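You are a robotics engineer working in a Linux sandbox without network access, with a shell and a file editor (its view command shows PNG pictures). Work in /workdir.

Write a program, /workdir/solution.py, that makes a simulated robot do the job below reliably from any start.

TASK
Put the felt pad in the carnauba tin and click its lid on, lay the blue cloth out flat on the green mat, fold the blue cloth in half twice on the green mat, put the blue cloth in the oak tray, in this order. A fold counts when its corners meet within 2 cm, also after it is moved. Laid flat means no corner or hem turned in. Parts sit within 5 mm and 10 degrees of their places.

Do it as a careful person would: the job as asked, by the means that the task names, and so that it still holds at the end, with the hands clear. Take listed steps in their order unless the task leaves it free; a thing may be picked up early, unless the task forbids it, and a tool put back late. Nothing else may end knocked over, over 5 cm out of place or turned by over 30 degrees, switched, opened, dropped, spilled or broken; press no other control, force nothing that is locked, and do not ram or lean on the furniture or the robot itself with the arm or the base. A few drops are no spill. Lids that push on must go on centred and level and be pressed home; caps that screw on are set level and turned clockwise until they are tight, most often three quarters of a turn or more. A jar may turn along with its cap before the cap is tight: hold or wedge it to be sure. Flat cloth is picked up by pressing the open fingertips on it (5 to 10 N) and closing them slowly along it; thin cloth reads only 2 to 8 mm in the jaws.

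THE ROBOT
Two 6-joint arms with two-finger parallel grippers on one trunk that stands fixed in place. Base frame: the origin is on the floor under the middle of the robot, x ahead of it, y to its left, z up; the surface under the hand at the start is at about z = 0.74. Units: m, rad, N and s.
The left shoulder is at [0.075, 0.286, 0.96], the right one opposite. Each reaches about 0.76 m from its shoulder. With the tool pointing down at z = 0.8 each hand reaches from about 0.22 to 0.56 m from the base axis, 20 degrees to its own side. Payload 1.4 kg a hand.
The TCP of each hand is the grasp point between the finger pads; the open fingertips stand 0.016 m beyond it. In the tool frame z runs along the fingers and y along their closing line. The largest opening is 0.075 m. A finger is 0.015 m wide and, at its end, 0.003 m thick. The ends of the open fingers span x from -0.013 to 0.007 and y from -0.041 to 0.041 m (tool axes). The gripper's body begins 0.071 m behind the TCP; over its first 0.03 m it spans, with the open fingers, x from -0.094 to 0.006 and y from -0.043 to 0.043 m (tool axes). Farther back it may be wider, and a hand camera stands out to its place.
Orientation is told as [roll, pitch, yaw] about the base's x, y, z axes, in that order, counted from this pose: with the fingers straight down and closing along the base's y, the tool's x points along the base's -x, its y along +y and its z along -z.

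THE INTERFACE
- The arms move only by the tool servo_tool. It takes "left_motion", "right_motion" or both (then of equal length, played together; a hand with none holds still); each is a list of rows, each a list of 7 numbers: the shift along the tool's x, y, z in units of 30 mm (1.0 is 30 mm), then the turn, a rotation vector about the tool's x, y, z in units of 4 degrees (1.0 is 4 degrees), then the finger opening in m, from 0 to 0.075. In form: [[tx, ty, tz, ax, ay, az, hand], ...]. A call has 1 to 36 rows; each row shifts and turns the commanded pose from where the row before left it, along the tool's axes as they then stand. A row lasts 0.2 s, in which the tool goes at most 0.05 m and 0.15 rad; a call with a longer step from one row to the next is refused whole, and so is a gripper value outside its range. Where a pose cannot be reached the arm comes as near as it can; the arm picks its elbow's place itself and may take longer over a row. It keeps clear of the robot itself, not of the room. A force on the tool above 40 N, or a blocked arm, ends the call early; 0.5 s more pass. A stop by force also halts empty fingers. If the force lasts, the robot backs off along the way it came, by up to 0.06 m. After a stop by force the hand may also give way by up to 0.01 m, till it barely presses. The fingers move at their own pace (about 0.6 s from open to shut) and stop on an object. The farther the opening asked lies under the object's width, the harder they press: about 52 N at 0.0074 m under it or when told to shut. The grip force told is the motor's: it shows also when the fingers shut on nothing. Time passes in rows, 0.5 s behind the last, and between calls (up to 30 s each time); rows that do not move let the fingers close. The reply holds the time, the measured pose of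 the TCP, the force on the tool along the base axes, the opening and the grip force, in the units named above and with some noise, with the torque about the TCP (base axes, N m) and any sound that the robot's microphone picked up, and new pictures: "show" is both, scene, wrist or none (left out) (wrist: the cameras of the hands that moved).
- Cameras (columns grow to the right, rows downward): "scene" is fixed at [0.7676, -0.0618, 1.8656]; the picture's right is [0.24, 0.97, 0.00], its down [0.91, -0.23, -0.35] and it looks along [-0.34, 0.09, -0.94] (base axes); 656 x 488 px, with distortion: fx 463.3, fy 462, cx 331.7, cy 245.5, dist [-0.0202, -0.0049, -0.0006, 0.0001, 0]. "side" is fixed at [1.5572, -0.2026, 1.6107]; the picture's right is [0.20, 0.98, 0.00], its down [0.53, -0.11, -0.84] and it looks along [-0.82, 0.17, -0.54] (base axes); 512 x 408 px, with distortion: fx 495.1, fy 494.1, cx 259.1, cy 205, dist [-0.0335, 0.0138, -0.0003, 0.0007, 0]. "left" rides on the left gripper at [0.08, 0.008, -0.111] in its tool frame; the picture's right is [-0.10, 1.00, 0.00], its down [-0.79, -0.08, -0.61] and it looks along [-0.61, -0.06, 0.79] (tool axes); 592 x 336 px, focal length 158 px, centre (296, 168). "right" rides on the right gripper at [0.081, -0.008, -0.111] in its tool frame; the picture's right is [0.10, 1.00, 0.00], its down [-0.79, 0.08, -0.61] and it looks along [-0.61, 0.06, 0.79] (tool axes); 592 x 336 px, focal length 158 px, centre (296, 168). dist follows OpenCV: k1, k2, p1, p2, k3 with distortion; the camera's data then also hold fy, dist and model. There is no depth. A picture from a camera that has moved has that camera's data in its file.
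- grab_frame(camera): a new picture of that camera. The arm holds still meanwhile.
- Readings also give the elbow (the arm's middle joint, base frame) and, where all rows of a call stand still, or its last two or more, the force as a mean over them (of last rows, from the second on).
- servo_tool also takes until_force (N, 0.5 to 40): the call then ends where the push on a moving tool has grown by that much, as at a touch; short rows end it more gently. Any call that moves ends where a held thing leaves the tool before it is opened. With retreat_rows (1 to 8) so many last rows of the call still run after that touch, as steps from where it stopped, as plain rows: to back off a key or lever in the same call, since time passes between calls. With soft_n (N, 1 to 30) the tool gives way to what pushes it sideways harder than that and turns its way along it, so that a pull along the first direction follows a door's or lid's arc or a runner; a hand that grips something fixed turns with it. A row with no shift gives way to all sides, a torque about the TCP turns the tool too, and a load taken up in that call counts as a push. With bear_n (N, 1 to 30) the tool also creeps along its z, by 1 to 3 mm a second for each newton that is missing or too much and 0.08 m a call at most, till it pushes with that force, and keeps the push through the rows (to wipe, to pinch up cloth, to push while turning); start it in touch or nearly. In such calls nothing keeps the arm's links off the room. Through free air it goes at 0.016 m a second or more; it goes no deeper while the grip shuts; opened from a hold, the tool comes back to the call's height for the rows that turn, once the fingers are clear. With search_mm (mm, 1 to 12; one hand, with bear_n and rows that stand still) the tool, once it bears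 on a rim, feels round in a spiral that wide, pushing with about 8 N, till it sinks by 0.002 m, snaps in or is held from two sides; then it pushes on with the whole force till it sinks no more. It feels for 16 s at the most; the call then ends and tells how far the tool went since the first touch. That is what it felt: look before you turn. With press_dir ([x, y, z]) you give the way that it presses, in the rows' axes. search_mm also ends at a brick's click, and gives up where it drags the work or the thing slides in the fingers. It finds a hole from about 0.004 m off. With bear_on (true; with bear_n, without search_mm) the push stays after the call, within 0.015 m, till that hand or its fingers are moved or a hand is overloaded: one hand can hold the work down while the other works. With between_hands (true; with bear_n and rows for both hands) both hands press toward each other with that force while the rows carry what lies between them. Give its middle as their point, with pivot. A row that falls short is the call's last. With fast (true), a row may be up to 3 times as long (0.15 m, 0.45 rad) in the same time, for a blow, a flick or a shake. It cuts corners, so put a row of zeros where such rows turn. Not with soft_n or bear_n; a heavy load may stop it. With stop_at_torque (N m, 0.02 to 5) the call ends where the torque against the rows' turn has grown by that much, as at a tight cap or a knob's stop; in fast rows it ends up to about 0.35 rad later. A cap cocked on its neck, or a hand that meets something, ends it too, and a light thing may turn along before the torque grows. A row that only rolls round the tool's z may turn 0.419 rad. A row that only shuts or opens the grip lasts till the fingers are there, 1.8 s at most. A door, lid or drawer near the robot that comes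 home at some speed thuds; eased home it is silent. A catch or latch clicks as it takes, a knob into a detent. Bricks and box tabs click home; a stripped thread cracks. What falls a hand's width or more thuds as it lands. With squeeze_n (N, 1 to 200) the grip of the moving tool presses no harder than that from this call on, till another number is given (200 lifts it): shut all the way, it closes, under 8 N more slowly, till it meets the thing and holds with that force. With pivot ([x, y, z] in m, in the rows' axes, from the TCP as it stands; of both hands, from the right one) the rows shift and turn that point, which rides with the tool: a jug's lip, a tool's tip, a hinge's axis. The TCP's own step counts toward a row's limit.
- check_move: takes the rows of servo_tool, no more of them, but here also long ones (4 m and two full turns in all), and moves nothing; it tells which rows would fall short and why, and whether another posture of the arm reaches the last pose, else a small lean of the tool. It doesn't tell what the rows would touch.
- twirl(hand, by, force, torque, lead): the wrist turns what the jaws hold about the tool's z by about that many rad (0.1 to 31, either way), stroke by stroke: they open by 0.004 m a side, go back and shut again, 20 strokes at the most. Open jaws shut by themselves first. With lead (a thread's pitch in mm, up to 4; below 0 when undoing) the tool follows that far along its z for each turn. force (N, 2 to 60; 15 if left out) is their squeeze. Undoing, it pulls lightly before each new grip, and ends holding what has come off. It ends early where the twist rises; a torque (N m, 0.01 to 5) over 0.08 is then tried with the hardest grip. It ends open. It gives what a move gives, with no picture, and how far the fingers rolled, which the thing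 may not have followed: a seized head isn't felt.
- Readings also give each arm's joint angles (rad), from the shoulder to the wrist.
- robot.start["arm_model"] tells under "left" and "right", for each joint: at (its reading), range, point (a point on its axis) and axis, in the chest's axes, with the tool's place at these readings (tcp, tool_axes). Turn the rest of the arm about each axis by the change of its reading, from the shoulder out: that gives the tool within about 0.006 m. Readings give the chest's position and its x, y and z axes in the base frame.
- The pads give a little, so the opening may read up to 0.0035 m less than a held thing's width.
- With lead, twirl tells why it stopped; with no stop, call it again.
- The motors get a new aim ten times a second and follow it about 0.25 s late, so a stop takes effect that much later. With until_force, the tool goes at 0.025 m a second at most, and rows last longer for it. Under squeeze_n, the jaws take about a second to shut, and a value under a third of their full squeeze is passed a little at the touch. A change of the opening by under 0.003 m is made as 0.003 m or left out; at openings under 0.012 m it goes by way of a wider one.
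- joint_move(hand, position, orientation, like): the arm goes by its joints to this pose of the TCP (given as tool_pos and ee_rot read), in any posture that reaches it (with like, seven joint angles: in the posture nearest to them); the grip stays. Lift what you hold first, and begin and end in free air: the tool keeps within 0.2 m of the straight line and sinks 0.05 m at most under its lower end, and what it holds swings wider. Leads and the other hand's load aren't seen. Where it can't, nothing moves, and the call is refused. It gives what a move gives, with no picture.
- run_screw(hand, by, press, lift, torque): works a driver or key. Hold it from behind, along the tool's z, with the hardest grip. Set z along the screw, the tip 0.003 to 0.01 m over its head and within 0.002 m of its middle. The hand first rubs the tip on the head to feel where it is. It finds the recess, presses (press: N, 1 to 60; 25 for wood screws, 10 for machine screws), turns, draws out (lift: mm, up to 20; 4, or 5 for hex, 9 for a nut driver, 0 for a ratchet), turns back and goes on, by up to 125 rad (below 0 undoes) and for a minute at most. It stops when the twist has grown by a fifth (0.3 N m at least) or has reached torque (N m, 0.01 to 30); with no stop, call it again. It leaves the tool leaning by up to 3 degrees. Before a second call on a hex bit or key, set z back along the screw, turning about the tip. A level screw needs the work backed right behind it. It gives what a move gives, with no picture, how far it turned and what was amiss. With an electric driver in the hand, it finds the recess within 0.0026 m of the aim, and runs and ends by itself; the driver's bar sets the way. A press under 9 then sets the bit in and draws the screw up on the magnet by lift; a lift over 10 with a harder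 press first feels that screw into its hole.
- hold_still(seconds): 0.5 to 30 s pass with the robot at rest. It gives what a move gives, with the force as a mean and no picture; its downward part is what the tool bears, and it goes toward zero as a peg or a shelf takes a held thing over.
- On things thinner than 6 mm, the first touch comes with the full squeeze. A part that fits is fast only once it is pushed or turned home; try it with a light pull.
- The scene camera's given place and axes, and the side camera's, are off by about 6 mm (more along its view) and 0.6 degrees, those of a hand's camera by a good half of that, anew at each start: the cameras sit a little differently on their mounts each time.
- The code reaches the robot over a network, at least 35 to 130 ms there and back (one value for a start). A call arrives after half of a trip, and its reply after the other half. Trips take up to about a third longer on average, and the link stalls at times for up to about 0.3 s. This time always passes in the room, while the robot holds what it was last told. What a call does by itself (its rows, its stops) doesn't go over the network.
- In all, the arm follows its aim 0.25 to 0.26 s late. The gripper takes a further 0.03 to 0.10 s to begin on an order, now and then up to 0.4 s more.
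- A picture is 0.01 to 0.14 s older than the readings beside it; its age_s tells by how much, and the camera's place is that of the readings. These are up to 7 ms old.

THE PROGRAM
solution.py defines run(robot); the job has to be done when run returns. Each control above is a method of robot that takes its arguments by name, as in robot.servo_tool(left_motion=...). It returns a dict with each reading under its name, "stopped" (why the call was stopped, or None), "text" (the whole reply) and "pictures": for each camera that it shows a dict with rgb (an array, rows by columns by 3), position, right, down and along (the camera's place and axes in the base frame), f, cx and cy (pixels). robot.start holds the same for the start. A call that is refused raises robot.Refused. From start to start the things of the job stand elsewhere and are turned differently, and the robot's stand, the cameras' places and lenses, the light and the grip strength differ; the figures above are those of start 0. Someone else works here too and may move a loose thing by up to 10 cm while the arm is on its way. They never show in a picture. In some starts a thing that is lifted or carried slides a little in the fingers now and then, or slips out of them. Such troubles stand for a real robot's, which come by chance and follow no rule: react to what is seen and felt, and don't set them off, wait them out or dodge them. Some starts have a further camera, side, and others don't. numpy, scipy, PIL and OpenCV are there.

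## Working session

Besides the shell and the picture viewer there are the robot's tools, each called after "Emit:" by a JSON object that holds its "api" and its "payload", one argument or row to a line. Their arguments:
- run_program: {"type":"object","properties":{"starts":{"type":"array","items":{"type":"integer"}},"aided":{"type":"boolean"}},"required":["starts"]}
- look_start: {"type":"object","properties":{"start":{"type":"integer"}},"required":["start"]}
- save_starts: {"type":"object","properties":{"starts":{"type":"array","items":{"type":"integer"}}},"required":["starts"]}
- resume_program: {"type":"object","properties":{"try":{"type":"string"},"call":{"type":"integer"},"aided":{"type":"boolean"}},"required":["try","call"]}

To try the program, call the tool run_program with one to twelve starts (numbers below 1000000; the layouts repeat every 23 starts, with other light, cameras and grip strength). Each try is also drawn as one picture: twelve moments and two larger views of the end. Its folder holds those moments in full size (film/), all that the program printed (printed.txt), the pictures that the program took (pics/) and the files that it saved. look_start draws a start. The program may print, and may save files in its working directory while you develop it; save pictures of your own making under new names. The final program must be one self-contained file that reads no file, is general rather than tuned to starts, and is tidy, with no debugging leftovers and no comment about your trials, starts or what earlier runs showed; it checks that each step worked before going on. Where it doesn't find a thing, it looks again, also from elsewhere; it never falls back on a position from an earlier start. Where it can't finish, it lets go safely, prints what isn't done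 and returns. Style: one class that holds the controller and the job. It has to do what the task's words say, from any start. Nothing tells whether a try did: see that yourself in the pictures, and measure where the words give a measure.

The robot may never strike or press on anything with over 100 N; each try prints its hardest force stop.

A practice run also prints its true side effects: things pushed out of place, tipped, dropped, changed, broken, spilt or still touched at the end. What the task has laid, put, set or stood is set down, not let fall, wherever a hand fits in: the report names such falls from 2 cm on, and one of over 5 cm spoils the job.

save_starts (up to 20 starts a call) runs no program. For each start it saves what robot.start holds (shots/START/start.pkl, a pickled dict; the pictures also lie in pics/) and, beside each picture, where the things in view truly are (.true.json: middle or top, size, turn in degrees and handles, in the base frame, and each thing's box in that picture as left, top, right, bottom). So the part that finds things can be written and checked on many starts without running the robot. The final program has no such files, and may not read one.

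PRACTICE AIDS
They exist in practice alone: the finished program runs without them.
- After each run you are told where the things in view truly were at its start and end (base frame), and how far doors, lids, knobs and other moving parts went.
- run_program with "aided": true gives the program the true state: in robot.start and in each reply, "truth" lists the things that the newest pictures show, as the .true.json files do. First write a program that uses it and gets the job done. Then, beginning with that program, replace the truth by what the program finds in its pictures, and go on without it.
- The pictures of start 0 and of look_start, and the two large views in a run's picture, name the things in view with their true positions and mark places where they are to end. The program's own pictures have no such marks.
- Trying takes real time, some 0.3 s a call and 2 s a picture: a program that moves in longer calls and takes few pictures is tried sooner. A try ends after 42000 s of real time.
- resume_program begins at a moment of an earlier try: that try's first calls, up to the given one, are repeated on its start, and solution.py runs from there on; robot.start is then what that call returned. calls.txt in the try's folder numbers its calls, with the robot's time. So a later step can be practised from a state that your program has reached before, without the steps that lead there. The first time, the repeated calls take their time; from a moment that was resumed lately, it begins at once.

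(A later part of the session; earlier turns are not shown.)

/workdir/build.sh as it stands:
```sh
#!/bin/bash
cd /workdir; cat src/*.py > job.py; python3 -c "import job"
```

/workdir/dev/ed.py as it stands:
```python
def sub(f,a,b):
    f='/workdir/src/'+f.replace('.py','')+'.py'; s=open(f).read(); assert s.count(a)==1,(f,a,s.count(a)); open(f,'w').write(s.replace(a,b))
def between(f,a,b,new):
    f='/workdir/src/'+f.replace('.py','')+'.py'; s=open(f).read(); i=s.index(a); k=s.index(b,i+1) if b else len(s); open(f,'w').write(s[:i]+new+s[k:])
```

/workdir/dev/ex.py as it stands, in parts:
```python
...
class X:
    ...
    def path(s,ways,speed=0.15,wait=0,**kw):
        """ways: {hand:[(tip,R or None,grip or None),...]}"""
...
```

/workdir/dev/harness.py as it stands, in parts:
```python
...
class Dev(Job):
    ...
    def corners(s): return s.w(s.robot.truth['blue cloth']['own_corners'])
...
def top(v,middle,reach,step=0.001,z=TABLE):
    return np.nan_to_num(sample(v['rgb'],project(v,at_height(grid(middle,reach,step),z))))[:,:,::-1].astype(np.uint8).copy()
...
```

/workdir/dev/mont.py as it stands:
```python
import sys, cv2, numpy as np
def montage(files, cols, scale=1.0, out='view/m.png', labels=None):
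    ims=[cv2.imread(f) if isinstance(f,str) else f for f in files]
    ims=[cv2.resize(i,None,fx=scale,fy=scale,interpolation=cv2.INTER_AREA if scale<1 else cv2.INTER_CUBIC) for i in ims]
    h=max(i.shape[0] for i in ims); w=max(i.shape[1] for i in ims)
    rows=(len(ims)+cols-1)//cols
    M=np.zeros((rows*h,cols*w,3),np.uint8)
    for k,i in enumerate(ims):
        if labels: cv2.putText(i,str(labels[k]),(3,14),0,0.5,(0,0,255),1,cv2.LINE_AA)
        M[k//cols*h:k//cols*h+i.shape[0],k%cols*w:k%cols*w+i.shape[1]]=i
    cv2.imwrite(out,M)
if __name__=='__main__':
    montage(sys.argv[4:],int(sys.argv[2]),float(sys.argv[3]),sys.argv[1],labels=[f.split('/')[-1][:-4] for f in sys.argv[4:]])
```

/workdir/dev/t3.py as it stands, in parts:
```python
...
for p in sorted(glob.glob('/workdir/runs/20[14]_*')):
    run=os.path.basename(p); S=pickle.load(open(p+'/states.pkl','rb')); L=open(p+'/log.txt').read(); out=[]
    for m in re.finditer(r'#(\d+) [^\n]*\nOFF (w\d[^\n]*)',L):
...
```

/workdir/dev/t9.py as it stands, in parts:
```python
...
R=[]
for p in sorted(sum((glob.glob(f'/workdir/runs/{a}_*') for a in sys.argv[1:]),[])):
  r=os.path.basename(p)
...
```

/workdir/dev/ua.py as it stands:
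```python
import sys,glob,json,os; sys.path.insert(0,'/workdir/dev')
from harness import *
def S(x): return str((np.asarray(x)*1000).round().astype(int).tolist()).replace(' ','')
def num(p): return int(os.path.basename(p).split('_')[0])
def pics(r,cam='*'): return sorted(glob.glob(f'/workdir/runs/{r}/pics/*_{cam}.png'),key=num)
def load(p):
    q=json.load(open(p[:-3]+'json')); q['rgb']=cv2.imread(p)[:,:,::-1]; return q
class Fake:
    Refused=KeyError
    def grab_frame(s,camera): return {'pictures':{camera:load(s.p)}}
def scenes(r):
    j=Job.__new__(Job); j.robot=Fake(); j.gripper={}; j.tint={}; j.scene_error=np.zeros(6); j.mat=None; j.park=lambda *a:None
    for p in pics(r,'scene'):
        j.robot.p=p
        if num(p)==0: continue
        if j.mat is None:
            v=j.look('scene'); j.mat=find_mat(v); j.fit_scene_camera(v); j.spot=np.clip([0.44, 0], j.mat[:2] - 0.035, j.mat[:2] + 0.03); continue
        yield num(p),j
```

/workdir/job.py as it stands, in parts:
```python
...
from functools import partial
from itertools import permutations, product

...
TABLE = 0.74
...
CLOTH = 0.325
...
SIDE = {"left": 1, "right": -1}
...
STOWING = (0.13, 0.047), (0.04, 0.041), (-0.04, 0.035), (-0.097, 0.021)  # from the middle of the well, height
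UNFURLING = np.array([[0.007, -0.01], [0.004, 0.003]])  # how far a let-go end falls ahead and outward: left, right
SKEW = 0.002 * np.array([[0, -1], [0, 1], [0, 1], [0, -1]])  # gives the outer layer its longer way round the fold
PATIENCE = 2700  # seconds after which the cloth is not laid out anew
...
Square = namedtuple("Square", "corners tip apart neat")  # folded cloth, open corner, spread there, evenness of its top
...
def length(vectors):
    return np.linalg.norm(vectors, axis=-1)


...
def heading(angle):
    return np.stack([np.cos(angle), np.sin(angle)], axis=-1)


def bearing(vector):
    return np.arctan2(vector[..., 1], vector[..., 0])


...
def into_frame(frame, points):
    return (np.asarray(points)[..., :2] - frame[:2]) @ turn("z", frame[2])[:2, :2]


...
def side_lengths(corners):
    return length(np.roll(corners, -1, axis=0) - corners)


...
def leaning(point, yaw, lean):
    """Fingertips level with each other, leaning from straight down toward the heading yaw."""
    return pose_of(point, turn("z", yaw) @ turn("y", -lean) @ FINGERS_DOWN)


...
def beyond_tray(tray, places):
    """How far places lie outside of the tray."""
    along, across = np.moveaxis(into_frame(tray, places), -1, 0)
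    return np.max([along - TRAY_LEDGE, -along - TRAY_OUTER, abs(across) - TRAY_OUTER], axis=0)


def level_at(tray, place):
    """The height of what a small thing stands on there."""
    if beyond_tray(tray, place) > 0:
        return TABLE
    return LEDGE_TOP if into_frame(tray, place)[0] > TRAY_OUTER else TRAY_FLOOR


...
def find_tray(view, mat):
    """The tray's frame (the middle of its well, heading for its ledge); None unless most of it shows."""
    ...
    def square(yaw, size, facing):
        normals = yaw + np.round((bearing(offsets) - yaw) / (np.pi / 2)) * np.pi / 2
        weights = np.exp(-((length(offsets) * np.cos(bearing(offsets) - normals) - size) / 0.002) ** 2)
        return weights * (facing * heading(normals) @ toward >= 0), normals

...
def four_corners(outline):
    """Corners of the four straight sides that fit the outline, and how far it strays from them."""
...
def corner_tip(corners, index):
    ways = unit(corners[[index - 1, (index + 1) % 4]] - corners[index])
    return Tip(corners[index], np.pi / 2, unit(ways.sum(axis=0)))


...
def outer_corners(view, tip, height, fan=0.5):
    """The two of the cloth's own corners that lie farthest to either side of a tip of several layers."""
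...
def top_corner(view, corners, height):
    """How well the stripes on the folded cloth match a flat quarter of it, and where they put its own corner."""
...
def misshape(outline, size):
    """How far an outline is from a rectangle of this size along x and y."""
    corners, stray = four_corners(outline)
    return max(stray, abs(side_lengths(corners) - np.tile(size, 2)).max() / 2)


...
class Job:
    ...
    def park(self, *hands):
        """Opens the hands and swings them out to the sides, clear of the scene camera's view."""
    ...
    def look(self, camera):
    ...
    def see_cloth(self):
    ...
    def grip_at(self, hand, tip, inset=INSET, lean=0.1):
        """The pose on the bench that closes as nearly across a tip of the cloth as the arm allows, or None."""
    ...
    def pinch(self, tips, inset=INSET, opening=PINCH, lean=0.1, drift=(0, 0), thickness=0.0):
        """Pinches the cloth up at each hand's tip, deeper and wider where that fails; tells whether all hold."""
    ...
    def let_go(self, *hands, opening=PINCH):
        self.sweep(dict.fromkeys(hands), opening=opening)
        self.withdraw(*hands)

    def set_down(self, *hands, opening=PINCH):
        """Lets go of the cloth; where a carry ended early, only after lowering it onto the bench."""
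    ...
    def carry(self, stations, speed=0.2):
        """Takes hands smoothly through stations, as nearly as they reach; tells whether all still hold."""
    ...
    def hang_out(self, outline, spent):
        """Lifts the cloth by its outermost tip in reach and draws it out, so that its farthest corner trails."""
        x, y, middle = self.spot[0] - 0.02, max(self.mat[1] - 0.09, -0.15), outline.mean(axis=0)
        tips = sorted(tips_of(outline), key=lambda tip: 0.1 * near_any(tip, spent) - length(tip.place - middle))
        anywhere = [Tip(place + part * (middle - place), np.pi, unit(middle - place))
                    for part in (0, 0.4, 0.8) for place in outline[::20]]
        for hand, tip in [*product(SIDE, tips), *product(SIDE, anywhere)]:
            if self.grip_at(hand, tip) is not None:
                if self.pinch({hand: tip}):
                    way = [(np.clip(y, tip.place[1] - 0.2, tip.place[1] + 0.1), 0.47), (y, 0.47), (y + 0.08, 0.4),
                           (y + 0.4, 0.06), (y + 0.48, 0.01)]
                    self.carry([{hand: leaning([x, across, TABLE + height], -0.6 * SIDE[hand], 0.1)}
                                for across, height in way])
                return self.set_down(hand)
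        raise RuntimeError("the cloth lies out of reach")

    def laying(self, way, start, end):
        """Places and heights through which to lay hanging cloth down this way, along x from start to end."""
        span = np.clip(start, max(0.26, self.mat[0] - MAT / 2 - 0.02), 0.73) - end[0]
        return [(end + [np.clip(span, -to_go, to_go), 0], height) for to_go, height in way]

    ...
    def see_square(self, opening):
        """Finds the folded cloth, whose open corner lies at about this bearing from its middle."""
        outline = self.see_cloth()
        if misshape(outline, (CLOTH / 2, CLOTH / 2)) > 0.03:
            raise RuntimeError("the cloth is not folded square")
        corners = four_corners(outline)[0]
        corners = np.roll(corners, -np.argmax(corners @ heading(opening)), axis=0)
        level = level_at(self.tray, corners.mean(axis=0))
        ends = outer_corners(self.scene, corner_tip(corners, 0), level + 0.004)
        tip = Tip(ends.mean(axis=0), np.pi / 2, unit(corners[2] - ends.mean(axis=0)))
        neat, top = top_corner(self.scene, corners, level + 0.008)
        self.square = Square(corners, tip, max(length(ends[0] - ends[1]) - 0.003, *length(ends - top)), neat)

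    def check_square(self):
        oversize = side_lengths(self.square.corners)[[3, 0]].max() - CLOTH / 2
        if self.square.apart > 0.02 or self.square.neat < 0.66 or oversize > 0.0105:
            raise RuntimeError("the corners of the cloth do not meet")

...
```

```bash
cd /workdir; cat > dev/u3.py <<'E'
import sys; sys.path.insert(0,'/workdir/dev')
from ua import *
from mont import montage
L=[];N=[]
for r in sorted(glob.glob(f'/workdir/runs/{sys.argv[1]}*')):
    r=os.path.basename(r); last=None; pre=None; seen=False
    for n,j in scenes(r):
        if not hasattr(j,'tray'): j.tray=find_tray(j.look('scene'),j.mat)
        try: o=j.see_cloth()
        except RuntimeError: continue
        if misshape(o,(CLOTH,CLOTH/2))<.013: pre=four_corners(o)[0]; last=None; seen=False; continue
        if pre is None: continue
        if misshape(o,(CLOTH/2,CLOTH/2))>.03: pre=None; continue
        if last is None: t=find_tray(j.scene,j.mat); j.tray=j.tray if t is None else t
        c=four_corners(o)[0]; intray=beyond_tray(j.tray,c.mean(0))<0
        first=last is None; c=np.roll(c,-np.argmax(c@heading(np.pi/4 if first else last+.3)),axis=0); last=bearing(c[0]-c[2])
        if first or (intray and not seen):
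            lv=level_at(j.tray,c.mean(0)); e=outer_corners(j.scene,corner_tip(c,0),lv+.004); neat,tp=top_corner(j.scene,c,lv+.008); fr=np.r_[c[0],last-np.pi/4]
            a=max(length(e[0]-e[1])-.003,*length(e-tp)); seen=intray
            if first: print('\n'+r[-3:],n,'miss',S(into_frame(np.r_[pre[2],fr[2]],tp)),'out',S(into_frame(np.r_[pre[2],fr[2]],c[0])),end=' ')
            print('T' if intray else 'M','back',S(into_frame(fr,tp)),'a%s n%.0f s%s'%(S(a),100*neat,S(side_lengths(c)[[3,0]]-CLOTH/2)),end=' | ')
            L.append(top(j.scene,c.mean(0),.125,.25/169)[:170,:170]); N.append(r[-2:]+' %d'%n)
montage(L,9,1,labels=N)
E
python dev/u3.py 217
```

```text
300 570 miss [-19,13] out [-7,12] M back [-12,1] a20 n84 s[1,6] | T back [-11,6] a14 n79 s[-20,-2] | 
301 576 miss [-16,8] out [-1,9] M back [-15,-1] a18 n88 s[8,4] | T back [-22,-7] a21 n84 s[0,9] | 
301 898 miss [-14,-6] out [-2,-2] M back [-12,-4] a13 n84 s[3,2] | T back [-17,-3] a20 n89 s[-1,4] | 
302 479 miss [-17,-1] out [-3,3] M back [-14,-4] a16 n90 s[4,4] | T back [-11,-9] a13 n88 s[-10,-1] | 
302 1211 miss [-13,-10] out [9,-8] M back [-21,-2] a23 n85 s[-6,12] | 
302 1527 miss [-11,-11] out [-4,-9] M back [-7,-2] a13 n90 s[-2,4] | T back [-3,-3] a10 n83 s[-11,-7] | 
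303 392 miss [-15,27] out [-6,27] M back [-9,0] a35 n50 s[13,-10] | 
303 711 miss [-22,23] out [-13,15] M back [-9,8] a15 n70 s[-3,-4] | T back [-19,-1] a23 n84 s[-6,9] | 
303 1076 miss [-5,20] out [1,22] M back [-6,-2] a13 n92 s[8,-4] | T back [-7,-3] a20 n89 s[5,-3] | 
304 445 miss [-15,6] out [-4,9] M back [-10,-3] a17 n93 s[10,-3] | T back [-15,-10] a15 n85 s[-8,-2] | 
304 714 miss [-11,0] out [-6,0] M back [-5,0] a8 n76 s[-2,-12] | T back [-6,-2] a7 n87 s[-5,-6] | 
305 350 miss [-11,8] out [1,7] M back [-12,2] a18 n91 s[-1,0] | T back [-13,0] a14 n91 s[-1,-4] | 
307 415 miss [-12,1] out [0,9] M back [-12,-8] a21 n94 s[1,1] | 
307 842 miss [-11,-2] out [-2,1] M back [-9,-3] a18 n89 s[-8,0] | T back [-8,-6] a9 n80 s[-9,-4] | 
308 284 miss [-16,9] out [-1,13] M back [-15,-4] a21 n91 s[-1,1] | 
308 556 miss [-18,24] out [-4,24] M back [-14,-1] a15 n91 s[7,7] | T back [-9,3] a20 n86 s[-2,-1] | 
308 852 miss [-19,29] out [-11,29] M back [-8,1] a18 n91 s[28,-8] | 
308 1364 miss [-10,5] out [-3,8] M back [-7,-3] a9 n90 s[6,-12] | T back [-13,1] a16 n83 s[-3,-4] | 
309 318 miss [1,-21] out [8,-13] M back [-7,-8] a18 n93 s[-5,3] | T back [-4,-8] a10 n91 s[-2,2] | 
310 420 miss [-7,2] out [7,2] M back [-15,0] a27 n88 s[6,4] | 
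310 733 miss [-4,-7] out [9,-3] M back [-13,-4] a24 n82 s[-3,6] | 
310 1221 miss [-8,-8] out [1,-1] M back [-9,-7] a14 n89 s[3,-9] | T back [-7,-12] a15 n95 s[-6,9] | 
311 820 miss [-13,6] out [-1,8] M back [-12,-3] a26 n90 s[8,-1] | 
311 1237 miss [-5,4] out [0,5] M back [-5,0] a7 n63 s[5,0] | 
311 1476 miss [0,-22] out [-27,2] M back [28,-24] a45 n45 s[0,-20] | 
```

View /workdir/view/m.png

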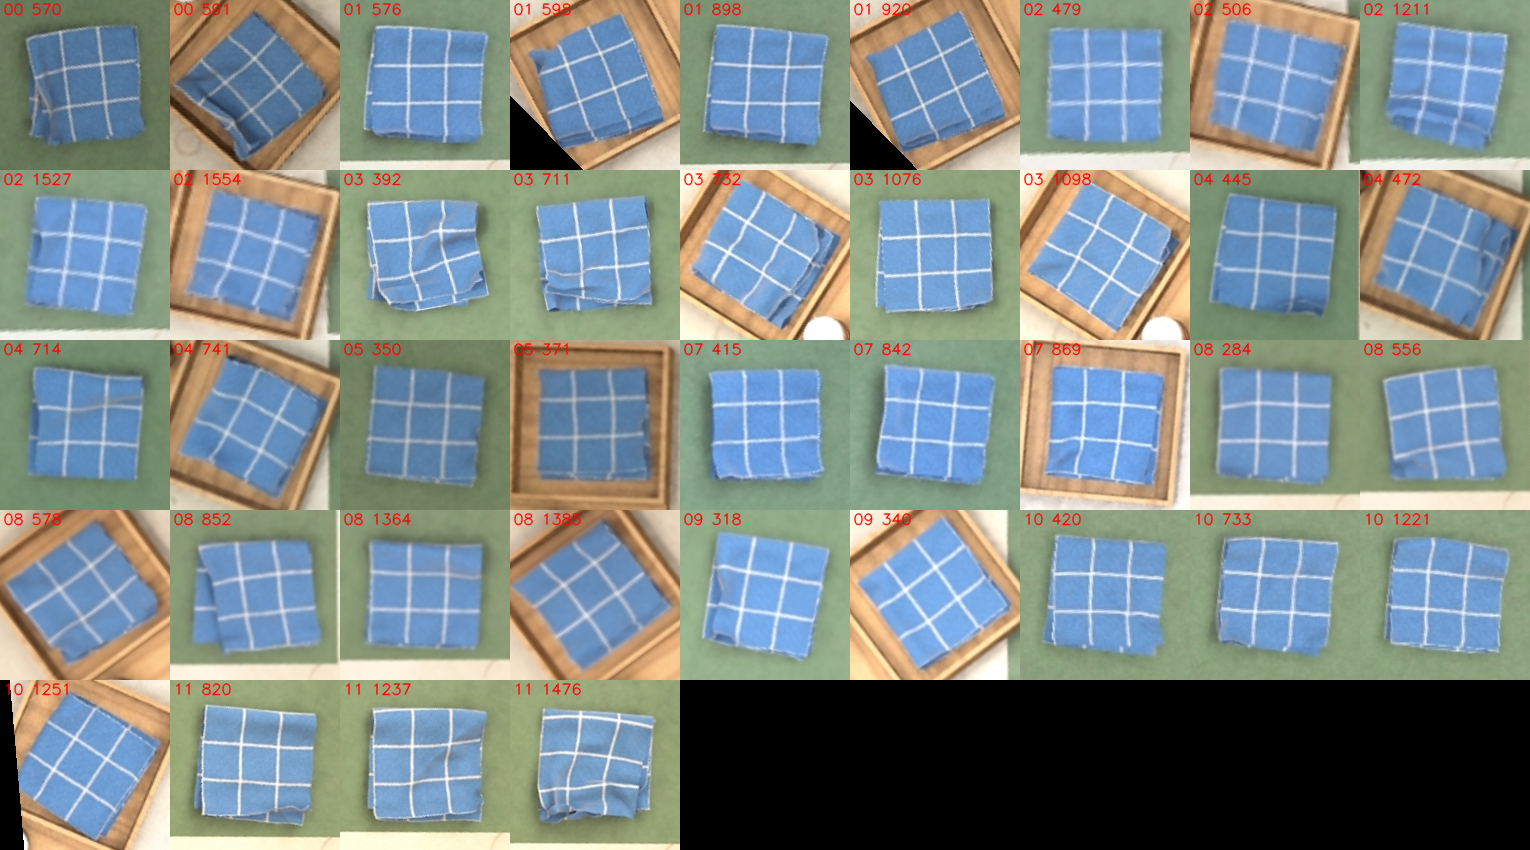

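```bash
cd /workdir; cat > dev/t12.py <<'E'
import pickle,numpy as np
D=pickle.load(open('/workdir/dev/D.pkl','rb')); L=lambda x:np.linalg.norm(x,axis=-1)
for tr in (1,0):
  X=[];Y=[];N=[]
  for d in D:
    a=max(L(d['e'][0]-d['e'][1])-.003,*L(d['e']))
    if d['tray']!=tr or d['dup'] or d['neat']<.58 or a>.026: continue
    X.append([1000*a,1000*L(d['c'][0]),1000*d['s'].max(),1000*d['s'].min(),100*d['neat'],1000*L(d['e'][0]-d['e'][1])]); Y.append(1000*d['d']); N.append(d['name'])
  X=np.array(X);Y=np.array(Y); print('tray' if tr else 'mat',len(Y))
  for i in np.argsort(Y):
    if tr or Y[i]>19: print('%d:a%d,b%d,s%d,n%d'%(round(Y[i]),*X[i,[0,1,2,4]].round()),end='  ')
  print()
  for cols in ([0],[1],[0,1],[1,2],[0,1,2],[0,1,2,3,4,5]):
    A=np.c_[X[:,cols],np.ones(len(Y))]; w=np.linalg.lstsq(A,np.minimum(Y,28),rcond=None)[0]; print(cols,w.round(2),np.std(A@w-np.minimum(Y,28)).round(2))
E
python dev/t12.py
```

```text
tray 48
7:a10,b6,s6,n90  7:a4,b1,s-5,n84  8:a14,b7,s4,n94  9:a14,b5,s-5,n92  9:a10,b6,s-2,n79  10:a9,b9,s8,n87  10:a15,b15,s7,n79  10:a9,b6,s-3,n78  10:a11,b11,s3,n89  10:a15,b8,s-3,n77  11:a8,b4,s1,n87  11:a17,b12,s4,n91  11:a10,b11,s2,n92  11:a5,b3,s-7,n86  11:a11,b8,s-4,n80  12:a18,b10,s-4,n85  12:a16,b11,s3,n83  13:a15,b10,s3,n91  13:a16,b16,s-1,n82  14:a14,b12,s-2,n79  14:a17,b18,s12,n80  14:a16,b15,s-3,n83  15:a12,b8,s0,n77  15:a9,b11,s0,n93  16:a14,b14,s-1,n91  16:a18,b9,s6,n89  16:a17,b18,s15,n71  16:a11,b4,s7,n78  16:a14,b10,s3,n81  17:a17,b25,s14,n88  17:a19,b14,s8,n89  18:a17,b14,s-4,n82  18:a18,b16,s4,n85  18:a19,b20,s8,n86  19:a19,b8,s6,n89  20:a17,b12,s8,n91  22:a19,b17,s3,n89  22:a15,b18,s8,n79  22:a24,b20,s10,n89  23:a14,b16,s10,n91  23:a22,b20,s9,n73  23:a22,b18,s6,n88  24:a11,b14,s7,n84  24:a22,b21,s9,n86  29:a14,b15,s8,n85  31:a22,b22,s4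,n65  32:a14,b16,s2,n83  35:a24,b22,s20,n90  
[0] [0.8  4.18] 4.65
[1] [0.75 6.62] 4.11
[0, 1] [0.21 0.62 5.07] 4.06
[1, 2] [0.67 0.12 7.17] 4.07
[0, 1, 2] [0.2  0.56 0.11 5.67] 4.03
[0, 1, 2, 3, 4, 5] [ 0.24  0.52  0.16 -0.06 -0.06 -0.04 10.52] 4.0
mat 49
20:a24,b13,s0,n91  20:a13,b13,s1,n83  21:a5,b5,s12,n88  21:a16,b11,s-1,n89  22:a26,b13,s4,n85  24:a24,b14,s-5,n75  24:a26,b18,s10,n93  25:a24,b14,s-8,n82  26:a21,b6,s2,n81  27:a17,b5,s5,n91  31:a14,b7,s7,n94  32:a7,b5,s1,n89  33:a19,b16,s6,n59  36:a20,b16,s10,n83  58:a17,b24,s12,n88  
[0] [ 0.46 10.22] 5.43
[1] [ 0.32 13.4 ] 5.83
[0, 1] [ 0.51 -0.09 10.48] 5.42
[1, 2] [ 0.22  0.34 13.63] 5.64
[0, 1, 2] [ 0.54 -0.22  0.37 10.57] 5.17
[0, 1, 2, 3, 4, 5] [ 1.14 -0.47  0.41  0.09 -0.32 -0.46 40.1 ] 4.56
```

```bash
cd /workdir; cat src/60_tray.py
```

```text
    def views_of(self, place, height):
        """Pictures of a place, one after the other: the scene camera's, then the right hand's from above."""
        self.park()
        yield self.look("scene")
        for shift in ([0.0, 0.0], [-0.06, 0.06], [0.0, -0.08]):
            point = at_height(place + shift, TABLE + height)
            self.travel({"right": self.nearest_to("right", leaning(point, outward("right", point), -0.4))}, rest=1)
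            yield self.look("right")

    # ------------------------------------------------------------ the tray

    def see_tray(self, near):
        for view in self.views_of(near, 0.2):
            tray = find_tray(view, self.mat)
            if tray is not None:
                self.tray = tray
                return
        raise RuntimeError("the oak tray was not found")

    def wall_grip(self, goal):
        """The poses from and to which to slide the tray, by the wall that lies most in line with its middle."""
        grips = []
        for side, along in product(np.pi * np.array([0.5, 1, 1.5]), np.linspace(-0.07, 0.07, 8)):
            wall = TRAY_WALL * heading(side) + along * heading(side + np.pi / 2)
            first, last = from_frame(self.tray, wall), from_frame(goal, wall)
            out = outward("right", (first + last) / 2)
            yaw = out + wrapped(self.tray[2] + side + np.pi / 2 - out, np.pi)
            ends = [self.reaching("right", at_height(place, TRAY_FLOOR + 0.015), yaw=yaw + angle)
                    for place, angle in ((first, 0), (last, wrapped(goal[2] - self.tray[2])))]
            if all(end is not None for end in ends):
                lever = abs(aside(first, last, from_frame(self.tray, [0.04, 0])))
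                grips.append((lever + 0.3 * max(end[2, 2] for end in ends), *ends))
        if not grips:
            raise RuntimeError("the tray is out of reach")
        return min(grips, key=lambda grip: grip[0])[1:]

    def slide_tray(self, goal):
        """Slides the tray over the bench into this frame."""
        for within in (0.012, 0.016, 0.02, 0.028, 0.036):
            if length(goal[:2] - self.tray[:2]) < within and abs(wrapped(goal[2] - self.tray[2])) < 6 * within:
                return
            start, end = self.wall_grip(goal)
            self.travel({"right": shifted(start, 0.025 * UP)}, opening=0.028)
            self.settle({"right": shifted(start, 0.025 * UP)}, within=0.003)
            self.go("right", start, speed=0.08)
            self.go("right", None, opening=0.0, squeeze_n=200)
            if self.width("right") > 0.004:
                self.go("right", end, speed=0.06, rest=2)
                self.go("right", shifted(end, np.clip(end[:3, 3] - self.tip("right"), -0.04, 0.04)), speed=0.06)
                self.go("right", self.pose("right"))
            self.let_go("right", opening=0.024)
            self.see_tray(goal[:2])
        raise RuntimeError("the tray would not slide")

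    def plan_bench(self):
        """Chooses where the tray stands during the work, and over which corner of its well the cloth will come."""
        reach = from_frame(self.tray, list(product((-TRAY_OUTER, TRAY_LEDGE), (-TRAY_OUTER, TRAY_OUTER))))
        away = min(0, self.spot[1] - CLOTH / 2 - 0.045 - reach[:, 1].max())
        plans = []
        for corner, hindrance in ((-1, 0.6), (1, 0.15), (3, 0.0), (5, 0.0)):
            way = self.tray[2] + corner * np.pi / 4
            start = self.tray[0] + RUN_UP * np.cos(way)
            ahead = np.clip(start, max(self.mat[0] - 0.12, 0.35), 0.6) - start
            plans.append((abs(wrapped(way - np.pi / 2)) + hindrance + 4 * abs(ahead), ahead, corner * np.pi / 4))
        _, ahead, self.entry = min(plans)
        to_bench_edge = min(0, self.mat[0] - MAT / 2 - 0.015 - reach[:, 0].min())
        return self.tray + [max(ahead, to_bench_edge), away, 0]

    # ------------------------------------------------------------ pad, tin and lid

    def spy(self, view, thing, near, reach):
        """The middle of the top of pad or lid, if it shows near a place."""
        for within in (reach, 0.02):
            on_tin = thing is LID and length(near - self.tin) < 0.02
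            level = SEAT if on_tin else level_at(self.tray, near)
            near = find_round(view, thing, near, within, level, thing.look)
            if near is None:
                return None
        return at_height(near, level + thing.height)

    def seek(self, thing):
        middle = from_frame(self.tray, [0.07, 0])
        for view in self.views_of(middle, 0.16):
            top = self.spy(view, thing, middle, 0.3)
            if top is not None:
                return top
        raise RuntimeError(f"the {thing.name} was not found")

    def views_of_tin(self):
        for height in (0.035, 0.06):
            above = self.reaching("right", at_height(self.tin, RIM + height), 0.2)
            if above is None:
                raise RuntimeError("the tin is out of reach")
            self.travel({"right": above}, height=above[2, 3], opening=OPEN, rest=1)
            yield self.look("right")

    def seek_tin(self):
        """Finds the open tin on the tray's ledge, and measures its place from close by."""
        ledge = from_frame(self.tray, [(TRAY_OUTER + TRAY_LEDGE) / 2, 0])
        for view in self.views_of(ledge, 0.16):
            self.tin = find_round(view, TIN, ledge, 0.12, LEDGE_TOP, TIN.look)
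            for close in () if self.tin is None else self.views_of_tin():
                place = find_round(close, TIN, self.tin, 0.03, LEDGE_TOP, TIN.look)
                if place is not None:
                    self.tin = place
                    return
        raise RuntimeError("the tin was not found")

    def grip_round(self, top, opening):
        """The pose at a round thing's top that keeps the fingers off tin and walls, with a lean that suits the tin."""
        def cramped(twist):
            fingers = rectangle(np.r_[top[:2], outward("right", top) + twist], (0.024, opening + 0.01))
            walls = abs(abs(into_frame(self.tray, fingers)).max(axis=1) - TRAY_WALL) - 0.005
            return 0.002 * abs(twist) - min(walls.min(), length(fingers - self.tin).min() - 0.034, 0.006)

        twists = sorted(np.arange(-1.5, 1.6, 0.25), key=cramped)
        for twist_at_tin, twist, lean in product((0, -0.4, -0.8, 0.8), twists, np.arange(0.1, 0.8, 0.04)):
            grip = leaning(top, outward("right", top) + twist, lean)
            at_tin = leaning(at_height(self.tin, SEAT), outward("right", self.tin) + twist_at_tin, lean)
            if all(self.can_reach("right", shifted(pose, up * UP)) for pose in (grip, at_tin) for up in (-0.02, 0.05)):
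                return grip, at_tin
        raise RuntimeError("a part lies out of reach")

    def fetch(self, thing):
        """Picks pad or lid up once it stays where it was seen; the pose that holds it on the tin's seat, or None."""
        top, opening = self.seek(thing), 2 * thing.radius + 0.016
        for reach in (0.02, 0.02, 0.02, 0.06, 0.02):
            grip, at_tin = self.grip_round(top, opening)
            self.travel({"right": shifted(grip, 0.012 * UP)}, height=TRAY_TOP + 0.045, opening=opening, rest=2)
            seen, top = top, self.spy(self.look("right"), thing, top[:2], reach)
            if top is None:
                top = self.seek(thing)
            elif length(top - seen) < 0.008:
                break
        else:
            return None
        self.settle({"right": placed(grip, top + 0.005 * UP)})
        self.settle({"right": placed(grip, top - thing.bite * UP)}, tries=2)
        self.go("right", None, opening=0.0, squeeze_n=thing.squeeze)
        depth = top[2] - self.tip("right")[2]
        if self.holds(thing):
            self.go("right", placed(grip, at_height(top, max(top[2], TRAY_TOP + thing.height))), speed=0.1)
        if self.holds(thing):
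            return shifted(at_tin, (thing.height - depth) * UP)
        self.let_go("right", opening=opening)
        return None

    def holds(self, thing):
        return -0.011 < self.width("right") - 2 * thing.radius < 0.005

    def bring(self, thing, seated):
        """Carries pad or lid over the tin; the seated pose, corrected for how it sits in the fingers, or None."""
        above = shifted(seated, 0.02 * UP)
        self.go("right", shifted(above, at_height(0.06 * unit(self.tip("right")[:2] - self.tin), 0)), above,
                speed=0.1, rest=1)
        view = self.look("right")
        tip = self.tip("right")
        middle = find_round(view, thing, tip, thing.radius / 2, tip[2] + SEAT - seated[2, 3], "felt", "metal")
        if not self.holds(thing):
            self.let_go("right", opening=OPEN)
            return None
        return seated if middle is None else shifted(seated, at_height(tip[:2] - middle, 0))

    def release_pad(self, seated):
        """Feels for the tin's mouth with the pad, and lets go as low as the fingers can still open over the rim."""
        for miss in FEELING:
            at_rim = placed(seated, at_height(from_frame(np.r_[seated[:2, 3], yaw_of(seated)], 1.5 * miss), RIM))
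            self.settle({"right": shifted(at_rim, 0.016 * UP)}, within=0.001)
            self.settle({"right": shifted(at_rim, 0.005 * UP)}, tries=2)
            if self.tip("right")[2] < RIM + 0.009:
                break
        for height in (0.009, 0.013, 0.017):
            self.go("right", None, opening=0.048)
            if self.width("right") > 0.045:
                break
            self.go("right", None, opening=0.0)
            self.settle({"right": shifted(at_rim, height * UP)}, tries=2)
        self.withdraw("right")

    def pad_is_seated(self):
        return any(find_round(view, PAD, self.tin, 0.008, WAX, PAD.look) is not None for view in self.views_of_tin())

    def stroke_rim(self, angle):
        """Passes the shut fingers over the tin from one side, so that a pad that caught on its rim tips in."""
        over = self.nearest_to("right", leaning(at_height(self.tin, RIM + 0.007), outward("right", self.tin), 0.1))
        beside = shifted(over, at_height(0.055 * heading(yaw_of(over) + angle), 0))
        self.travel({"right": beside}, opening=0.0)
        self.go("right", over, speed=0.04)

    def put_pad_in_tin(self):
        self.seek_tin()
        for _ in range(6):
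            seated = self.fetch(PAD)
            seated = None if seated is None else self.bring(PAD, seated)
            if seated is not None:
                self.release_pad(seated)
            for angle in np.pi * np.array([0, 1, 0.5, -0.5, 0]):
                if self.pad_is_seated():
                    return
                if seated is not None:
                    self.stroke_rim(angle)
        raise RuntimeError("the pad would not go into the tin")

    def seat_lid(self, seated):
        """Hooks the tilted lid over the tin's near rim and rolls it level; tells whether it sank onto its seat."""
        yaw, middle = yaw_of(seated), at_height(self.tin, SEAT + LID.height / 2)

        def held(out, up, tilt=0.0):
            swing = tilted(pose_of(middle, np.eye(3)), yaw, tilt) @ shifted(seated, -middle)
            return shifted(swing, at_height(out * heading(yaw), up))

        self.go("right", held(-0.008, 0.027, 0.33))
        self.settle({"right": held(-0.008, 0.012, 0.33)})
        self.settle({"right": held(0.003, 0.011, 0.33)})
        self.go("right", held(0.008, 0.001), held(0.0, -0.005), rows=6, rest=1)
        return self.tip("right")[2] < seated[2, 3] + 0.004

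    def press_home(self):
        """Bears down harder and harder until a click is heard, then eases off."""
        pose = self.pose("right")
        for force in range(9, 46, 4):
            if self.clicked or not self.go("right", pushing("right", pose, -force * UP), rows=2):
                break
        self.go("right", pose, rows=3)

    def put_lid_on(self):
        for _ in range(5):
            seated, self.clicked = self.fetch(LID), False
            for miss in FEELING:
                aim = None if seated is None else self.bring(LID, seated)
                if aim is None:
                    break
                if self.seat_lid(shifted(aim, turn("z", yaw_of(aim)) @ at_height(miss, 0))) or self.clicked:
                    self.press_home()
                if self.clicked:
                    break
                self.go("right", shifted(aim, 0.03 * UP), speed=0.08)
            else:
                in_well = shifted(seated, at_height(self.tray[:2] - self.tin, TRAY_FLOOR - SEAT))
                self.travel({"right": self.nearest_to("right", in_well)}, height=RIM + 0.03, speed=0.1)
            self.let_go("right", opening=OPEN)
            if self.clicked and any(self.spy(view, LID, self.tin, 0.02) is not None for view in self.views_of_tin()):
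                return
        raise RuntimeError("the lid would not click on")
```

```bash
cd /workdir; cat src/40_tray_vision.py; cat dev/ed.py
```

```text
# ---------------------------------------------------------------- the tray and its things in pictures

def from_above(view, name, places, height):
    """A channel of the picture at places of one height; NaN where they do not show."""
    pixels = project(view, at_height(places, height))
    values = sample(view[name], pixels)
    values[sample(view["blind"], pixels) > 0] = np.nan
    return values


def matched(image, pattern):
    return cv2.filter2D(image.astype(np.float32), -1, pattern.astype(np.float32), borderType=cv2.BORDER_CONSTANT)


def edge_votes(view, places, height, patterns):
    """For each pattern (weights, bearings of its normals) and place, how well edges of the picture run along it."""
    logs = np.log(from_above(view, "rgb", places, height) + 10)
    slope = np.nan_to_num(cv2.Sobel(logs, -1, 0, 1, ksize=5) + 1j * cv2.Sobel(logs, -1, 1, 0, ksize=5))
    edges = (slope ** 2).sum(axis=2) / ((abs(slope) ** 2).sum(axis=2) + 100)
    return np.array([(matched(edges.real, weights * np.cos(2 * normals))
                      + matched(edges.imag, weights * np.sin(2 * normals))) / weights.sum()
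                     for weights, normals in patterns])


def beyond_tray(tray, places):
    """How far places lie outside of the tray."""
    along, across = np.moveaxis(into_frame(tray, places), -1, 0)
    return np.max([along - TRAY_LEDGE, -along - TRAY_OUTER, abs(across) - TRAY_OUTER], axis=0)


def level_at(tray, place):
    """The height of what a small thing stands on there."""
    if beyond_tray(tray, place) > 0:
        return TABLE
    return LEDGE_TOP if into_frame(tray, place)[0] > TRAY_OUTER else TRAY_FLOOR


def by_wall(tray, place):
    """Whether fingers at this place would meet the tray's walls or ledge."""
    return beyond_tray(tray, place) < 0.03 and abs(into_frame(tray, place)).max() > TRAY_INNER - 0.03


def find_tray(view, mat):
    """The tray's frame (the middle of its well, heading for its ledge); None unless most of it shows."""
    places, offset = grid(mat[:2] - [0, 0.15], 0.6, 0.004), (TRAY_LEDGE - TRAY_OUTER) / 2
    colour = from_above(view, "blue", places, LEDGE_TOP)
    wood = (colour < WOOD) & (into_frame(mat, places)[..., 0] > -MAT / 2 - 0.04)
    gaps = ndimage.label(~morph(wood, cv2.MORPH_CLOSE, 2))[0]
    wood = morph((gaps == 0) | (np.bincount(gaps.ravel()) < 3000)[gaps], cv2.MORPH_OPEN, 3)
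    votes, yaws, scores = np.where(wood, 0.5, -0.5) * np.isfinite(colour), np.radians(np.arange(0, 180, 6)), []
    for yaw in yaws:
        beyond = beyond_tray(np.r_[-offset * heading(yaw), yaw], grid([0, 0], 0.24, 0.004))
        inside, around = beyond < -0.004, abs(beyond - 0.02) < 0.014
        scores.append(matched(votes, inside / inside.sum() - around / around.sum()))
    if np.max(scores) < 0.6:
        return None
    best, row, column = np.unravel_index(np.argmax(scores), np.shape(scores))
    middle, yaws = places[row, column], yaws[best] + np.radians(np.arange(-7, 8))
    places, offsets, toward = grid(middle, 0.24, 0.002), grid([0, 0], 0.17, 0.002), view["pose"][:2, 3] - middle

    def square(yaw, size, facing):
        normals = yaw + np.round((bearing(offsets) - yaw) / (np.pi / 2)) * np.pi / 2
        weights = np.exp(-((length(offsets) * np.cos(bearing(offsets) - normals) - size) / 0.002) ** 2)
        return weights * (facing * heading(normals) @ toward >= 0), normals

    scores = sum(edge_votes(view, places, height, (square(yaw, size, facing) for yaw in yaws)) / (1 + abs(facing))
                 for height, size, facing in ((TRAY_TOP, TRAY_INNER, 0), (TRAY_TOP, TRAY_OUTER, 0),
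                                              (TRAY_FLOOR, TRAY_INNER, -1), (TABLE, TRAY_OUTER, 1)))
    scores *= abs(length(places - middle) - offset) < 0.03
    best, row, column = np.unravel_index(scores.argmax(), scores.shape)
    well = places[row, column]
    return np.r_[well, yaws[best] - np.pi * ((middle - well) @ heading(yaws[best]) < 0)]


def find_round(view, thing, near, reach, level, *looks):
    """The middle of a round thing that stands near a place and whose top has one of these looks, or None."""
    places, offsets = grid(near, reach + 0.04, 0.001), grid([0, 0], 0.032, 0.001)
    rim = np.exp(-((length(offsets) - thing.radius) / 0.001) ** 2)
    foot = rim * (offsets @ (view["pose"][:2, 3] - near[:2]) > 0)
    scores = (edge_votes(view, places, level + thing.height, [(rim, bearing(offsets))])
              + 0.4 * edge_votes(view, places, level, [(foot, bearing(offsets))]))[0]
    peaks = (scores == ndimage.maximum_filter(scores, 41)) & (scores > 0.42) & (length(places - near[:2]) < reach)
    for row, column in np.argwhere(peaks)[np.argsort(-scores[peaks])]:
        patch = np.s_[row - 2:row + 3, column - 2:column + 3]
        weights = np.maximum(scores[patch] - 0.9 * scores[row, column], 0)
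        middle = np.tensordot(weights, places[patch]) / weights.sum()
        if look_of(view, middle, level + thing.height) in looks:
            return middle
    return None


def look_of(view, middle, height):
    """What a round top shows: wax (or wood), felt or metal; None if it is hidden."""
    rings = middle + np.array([0.004, 0.008, 0.012, 0.036, 0.042])[:, None, None] * heading(np.arange(0, 6.28, 0.2))
    colour, grey = (np.ma.masked_invalid(from_above(view, name, rings, height)) for name in ("blue", "grey"))
    colour, light = np.ma.median(colour[:3]), np.ma.median(grey[:3]) / np.ma.median(grey[3:])
    if grey[:3].count() < 30 or colour > BLUE:
        return None
    return "wax" if colour < -0.38 else "felt" if colour > -0.09 and light < 0.88 else "metal"


def sub(f,a,b):
    f='/workdir/src/'+f.replace('.py','')+'.py'; s=open(f).read(); assert s.count(a)==1,(f,a,s.count(a)); open(f,'w').write(s.replace(a,b))
def between(f,a,b,new):
    f='/workdir/src/'+f.replace('.py','')+'.py'; s=open(f).read(); i=s.index(a); k=s.index(b,i+1) if b else len(s); open(f,'w').write(s[:i]+new+s[k:])
```

```bash
cd /workdir; cat > dev/e.py <<'E'
from ed import *
sub('10_head','UNFURLING = np.array([[0.007, -0.01], [0.004, 0.003]])','UNFURLING = np.array([[0.002, -0.012], [0.001, 0.004]])')
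sub('10_head','SKEW = 0.002 *','SKEW = 0.003 *')
sub('10_head','from itertools import permutations, product','from itertools import islice, permutations, product')
between('70_cloth','        for hand, tip in [*product(SIDE, tips), *product(SIDE, anywhere)]:','    def laying(','''        choices = [*product(SIDE, tips), *product(SIDE, anywhere)]
        for hand, tip in islice((choice for choice in choices if self.grip_at(*choice) is not None), 8):
            if self.pinch({hand: tip}):
                way = [(np.clip(y, tip.place[1] - 0.2, tip.place[1] + 0.1), 0.47), (y, 0.47), (y + 0.08, 0.4),
                       (y + 0.4, 0.06), (y + 0.48, 0.01)]
                self.carry([{hand: leaning([x, across, TABLE + height], -0.6 * SIDE[hand], 0.1)}
                            for across, height in way])
                return self.set_down(hand)
            self.let_go(hand)
            self.park()
        raise RuntimeError("the cloth could not be taken")

''')
sub('70_cloth','''        self.square = Square(corners, tip, max(length(ends[0] - ends[1]) - 0.003, *length(ends - top)), neat)
''','''        apart = max(length(ends[0] - ends[1]) - 0.003, *length(ends - top), length(corners[0] - top) + 0.007)
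        self.square = Square(corners, tip, apart, neat)
''')
sub('70_cloth','self.square.neat < 0.66','self.square.neat < 0.62')
E
cd dev; python e.py; cd ..; ./build.sh; python - <<'E'
import pickle,numpy as np
D=pickle.load(open('/workdir/dev/D.pkl','rb')); L=lambda x:np.linalg.norm(x,axis=-1)
print(sorted({d['name'][:3] for d in D}))
for d in D:
    a=max(L(d['e'][0]-d['e'][1])-.003,*L(d['e']))
    if d['d']>.0205 and a<.021 and d['neat']>.6 and not d['dup']: print(d['name'],d['n'],(d['t']*1000).round().astype(int).tolist(),(d['c'][0]*1000).round())
E
```

```text
['185', '186', '187', '188', '189', '190', '196', '197', '198', '199', '200', '201', '203', '204', '216', '217']
185/5T 314 [[9, 10, 6], [14, 4, 1], [5, 3, 6], [17, -11, 10]] [16.  8.]
190/13m 272 [[-10, -10, 1], [-11, -9, 2], [14, 0, 2], [-41, -19, 24]] [24.  0.]
190/18m 307 [[-2, 3, 1], [-9, 3, 10], [10, -6, 9], [0, 4, 14]] [11.  4.]
196/10m 312 [[-19, 7, 8], [-15, 7, 4], [-21, -2, 21], [6, -3, 15]] [1. 5.]
196/10m 572 [[15, -9, 7], [0, -1, 6], [-5, 0, 2], [-18, 5, 8]] [16.  2.]
198/11m 445 [[-5, -29, 1], [-4, -15, 3], [6, 2, 5], [-21, -8, 22]] [5. 2.]
198/11T 472 [[11, 11, 1], [14, 1, 5], [16, 5, 14], [-12, -10, 21]] [11. 11.]
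198/8m 276 [[9, -7, 1], [10, -28, 7], [7, -5, 5], [-4, 0, 19]] [7. 1.]
198/8T 304 [[15, 6, 1], [18, -16, 7], [13, 0, 4], [-4, 2, 17]] [14.  4.]
201/18T 583 [[10, 11, 13], [7, 9, 13], [10, 3, 14], [-5, -8, 8]] [11.  9.]
201/4m 495 [[12, -14, 8], [6, -1, 10], [-6, -7, 1], [-11, -5, 2]] [ 6. -1.]
203/7m 323 [[-9, -10, 2], [-14, -11, 1], [-5, 1, 10], [3, 1, 8]] [5. 2.]
217/301T 934 [[5, 6, 7], [-1, 6, 6], [0, 5, 13], [-17, 9, 14]] [17.  4.]
217/310T 1264 [[12, 16, 14], [15, 7, 15], [13, 27, 11], [12, 30, 1]] [ 8. 14.]
```

```bash
cd /workdir; cat dev/gv.py | head -30; cat > dev/t13.py <<'E'
import sys,glob; sys.path.insert(0,'/workdir/dev')
from gv import *
def S(x): return str((np.asarray(x)*1000).round().astype(int).tolist()).replace(' ','')
for a in '196 197 198 199 200 201 203 204 216'.split():
  for p in sorted(glob.glob(f'/workdir/runs/{a}_*')):
    if not os.path.exists(p+'/log.txt'): continue
    L=[l[4:].strip() for l in open(p+'/log.txt') if l.startswith('OFF')]
    for i,l in enumerate(L):
        if l.startswith('e [['):
            nx=next((m for m in L[i:i+4] if ' saw ' in m),'')
            print(a+'/'+p.split('start')[1],l.split()[1],' '.join(nx.split()[2:]))
E
python dev/t13.py
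```

```text
# rows of wrist crops + scene close-ups: gv.py regex cols size runs...
import sys; sys.path.insert(0,'/workdir/dev')
from harness import *
from mont import montage
def close(v,S,reach=None):
    c=to_world(v['mat'],v['truth'],v['truth']['blue cloth']['own_corners']) if 'blue cloth' in v['truth'] else []; o=cloth_outline(v,v['mat'])
    if o is None: o=rectangle(v['mat'],.6)
    m=(o.min(0)+o.max(0))/2; r=reach or np.ptp(o,axis=0).max()/2+.02
    im=top(v,m,r,2*r/(S-1))[:S,:S].copy()
    for p in c: cv2.circle(im,tuple(int(x) for x in ((p[:2]-m+r)/(2*r)*S)[::-1]),2,(0,0,255),-1)
    return im
def cell(v,S): return close(v,S) if v['camera']=='scene' else cv2.resize(v['rgb'][60:220,216:376,::-1].astype(np.uint8),(S,S),interpolation=cv2.INTER_CUBIC)
if __name__=='__main__':
    S=int(sys.argv[3]); L=[(cell(v,S),f"{r[:3]}/{r.split('start')[1]}:{v['n']}") for r in sys.argv[4:] for v in views(r,lambda v:re.fullmatch(sys.argv[1],v['tag']))]
    montage([x[0] for x in L],int(sys.argv[2]),1,labels=[x[1] for x in L])
196/0 [[-1,6]] 59 n94 s[14,20] =62/62 [[-9,1,2],[38,-40,0],[22,-15,0]]
196/0 [[4,2]] 29 n85 s[4,3] =22/26 [[-2,4,1],[15,4,0],[-4,16,13]]
196/10 [[3,-3]] 20 n91 s[-2,5] =27/28 [[-4,-1,4],[22,-10,11],[-6,-9,17]]
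196/10 [[2,-4]] 23 n83 s[-1,10] =36/36 [[-13,5,6],[5,-1,4],[20,-10,5]]
196/14 [[2,2]] 36 n89 s[9,12] =30/30 [[-2,1,0],[24,-13,-4],[21,-11,6]]
196/14 [[2,1]] 31 n91 s[1,0] =26/26 [[-1,4,1],[21,-10,-1],[14,-6,5]]
196/17 [[0,3]] 17 n81 s[-2,0] =17/17 [[-2,2,2],[14,-5,5],[4,-6,15]]
196/19 [[-1,2]] 33 n90 s[-3,19] =51/51 [[-21,12,0],[1,7,0],[24,-11,3]]
196/19 [[-3,4]] 43 n71 s[0,8] =37/39 [[-6,-6,8],[26,-23,-4],[16,-19,5]]
196/2 [[-1,4]] 15 n92 s[-3,-1] =13/14 [[2,-1,1],[13,-4,0],[9,-4,10]]
196/22 [[-2,-2]] 25 n82 s[-8,-14] =25/25 [[-3,4,3],[6,-19,1],[0,-12,22]]
196/3 [[-1,4]] 31 n91 s[-8,9] =34/35 [[-9,-2,6],[23,-16,0],[5,-6,20]]
196/8 [[6,-1]] 36 n82 s[-9,-1] =31/31 [[1,7,5],[23,-16,2],[16,-13,4]]
196/9 [[5,-2]] 14 n92 s[2,1] =11/16 [[3,0,2],[10,-6,0],[9,-5,12]]
198/1 [[1,-1]] 18 n87 s[9,1] =17/20 [[-4,3,1],[-1,6,3],[-12,12,10]]
198/1 [[0,3]] 11 n69 s[2,-3] =14/21 [[-2,3,0],[12,4,0],[8,-7,16]]
198/11 [[0,2]] 7 n89 s[1,-4] =32/33 [[1,14,2],[11,30,4],[-16,20,21]]
198/13 [[-1,0]] 11 n91 s[4,-1] =15/24 [[-3,1,3],[1,4,6],[-14,6,19]]
198/14 [[-1,-3]] 21 n82 s[-5,2] =19/19 [[8,17,-1],[16,5,1],[-2,9,7]]
198/16 [[3,1]] 39 n82 s[0,1] =31/31 [[6,-3,0],[25,-18,4],[1,-15,22]]
198/19 [[2,2]] 29 n70 s[7,-4] =24/31 [[5,-1,6],[3,0,7],[-16,12,24]]
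198/3 [[3,-2]] 25 n95 s[5,4] =10/20 [[-1,1,1],[1,-5,16],[-5,3,19]]
198/5 [[-2,3]] 45 n80 s[3,-8] =140/140 [[-4,-9,5],[-32,-137,2],[20,-32,7]]
198/6 [[-4,1]] 11 n90 s[-3,3] =14/16 [[-2,3,1],[-2,4,2],[-13,5,7]]
198/8 [[-3,5]] 17 n94 s[7,-2] =31/33 [[0,-21,6],[-2,2,4],[-13,7,18]]
201/12 [[1,1]] 26 n93 s[10,-2] =24/25 [[-4,0,5],[15,-15,0],[14,-13,8]]
201/15 [[5,-1]] 24 n91 s[-4,0] =20/20 [[8,8,3],[19,-6,4],[13,-8,13]]
201/17 [[3,-1]] 11 n85 s[-5,0] =17/18 [[-4,1,2],[13,-2,0],[5,-2,10]]
201/18 [[-1,0]] 24 n75 s[-7,-5] =24/24 [[-1,6,1],[15,-9,1],[-4,7,4]]
201/18 [[-2,2]] 13 n83 s[1,-2] =20/20 [[-4,0,8],[3,-1,11],[-12,-14,7]]
201/2 [[-5,4]] 26 n92 s[-2,-3] =64/64 [[-44,-46,0],[10,-20,5],[7,-21,13]]
201/20 [[1,-1]] 8 n84 s[-6,6] =18/19 [[3,-1,4],[17,-6,3],[10,-10,11]]
201/21 [[0,5]] 10 n82 s[-3,-3] =14/14 [[-4,0,2],[9,-4,1],[4,-5,7]]
201/22 [[0,-3]] 10 n94 s[-12,-4] =9/18 [[1,0,4],[7,-6,4],[1,-1,18]]
201/4 [[3,-3]] 21 n81 s[2,-15] =26/26 [[-5,2,1],[19,-7,7],[12,6,9]]
201/5 [[1,0]] 10 n88 s[-9,-7] =8/20 [[2,1,5],[2,-2,20],[3,-7,19]]
201/7 [[1,2]] 11 n93 s[10,-2] =17/19 [[5,3,1],[15,8,9],[9,11,10]]
201/9 [[-1,1]] 15 n90 s[-3,3] =11/15 [[-4,5,3],[8,3,13],[0,8,11]]
203/7 [[-1,4]] 5 n88 s[12,-3] =21/22 [[5,1,1],[17,12,7],[9,12,9]]
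204/233 [[-2,0]] 22 n90 s[-5,3] =17/20 [[0,2,1],[-10,8,1],[-12,12,10]]
204/235 [[4,-6]] 18 n86 s[-5,5] =11/12 [[6,2,3],[1,2,10],[-4,7,7]]
204/236 [[5,0]] 16 n93 s[4,1] =12/13 [[1,2,3],[12,1,5],[2,7,10]]
204/238 [[0,5]] 19 n59 s[6,-19] =33/33 [[-3,3,0],[3,22,1],[-14,30,6]]
204/240 [[-1,7]] 47 n90 s[22,7] =40/40 [[-4,-3,3],[28,-28,0],[14,-24,18]]
204/240 [[1,2]] 12 n88 s[-5,3] =16/17 [[-1,-1,3],[13,-10,0],[9,-6,7]]
204/241 [[-2,5]] 9 n87 s[-3,-2] =9/17 [[0,0,2],[-3,-8,6],[-2,-8,15]]
204/243 [[-1,1]] 22 n92 s[-5,5] =18/18 [[-4,3,1],[1,-2,4],[-13,10,3]]
204/244 [[0,2]] 5 n63 s[-3,-11] =15/16 [[-6,2,0],[9,1,-1],[-5,6,5]]
204/244 [[-1,1]] 5 n91 s[-3,-1] =9/10 [[3,4,6],[1,9,3],[-2,9,5]]
204/246 [[-1,5]] 8 n88 s[4,-4] =13/13 [[-1,0,2],[10,7,5],[9,5,8]]
216/231 [[8,2]] 18 n92 s[7,0] =17/18 [[6,0,3],[13,-2,8],[-1,7,14]]
```

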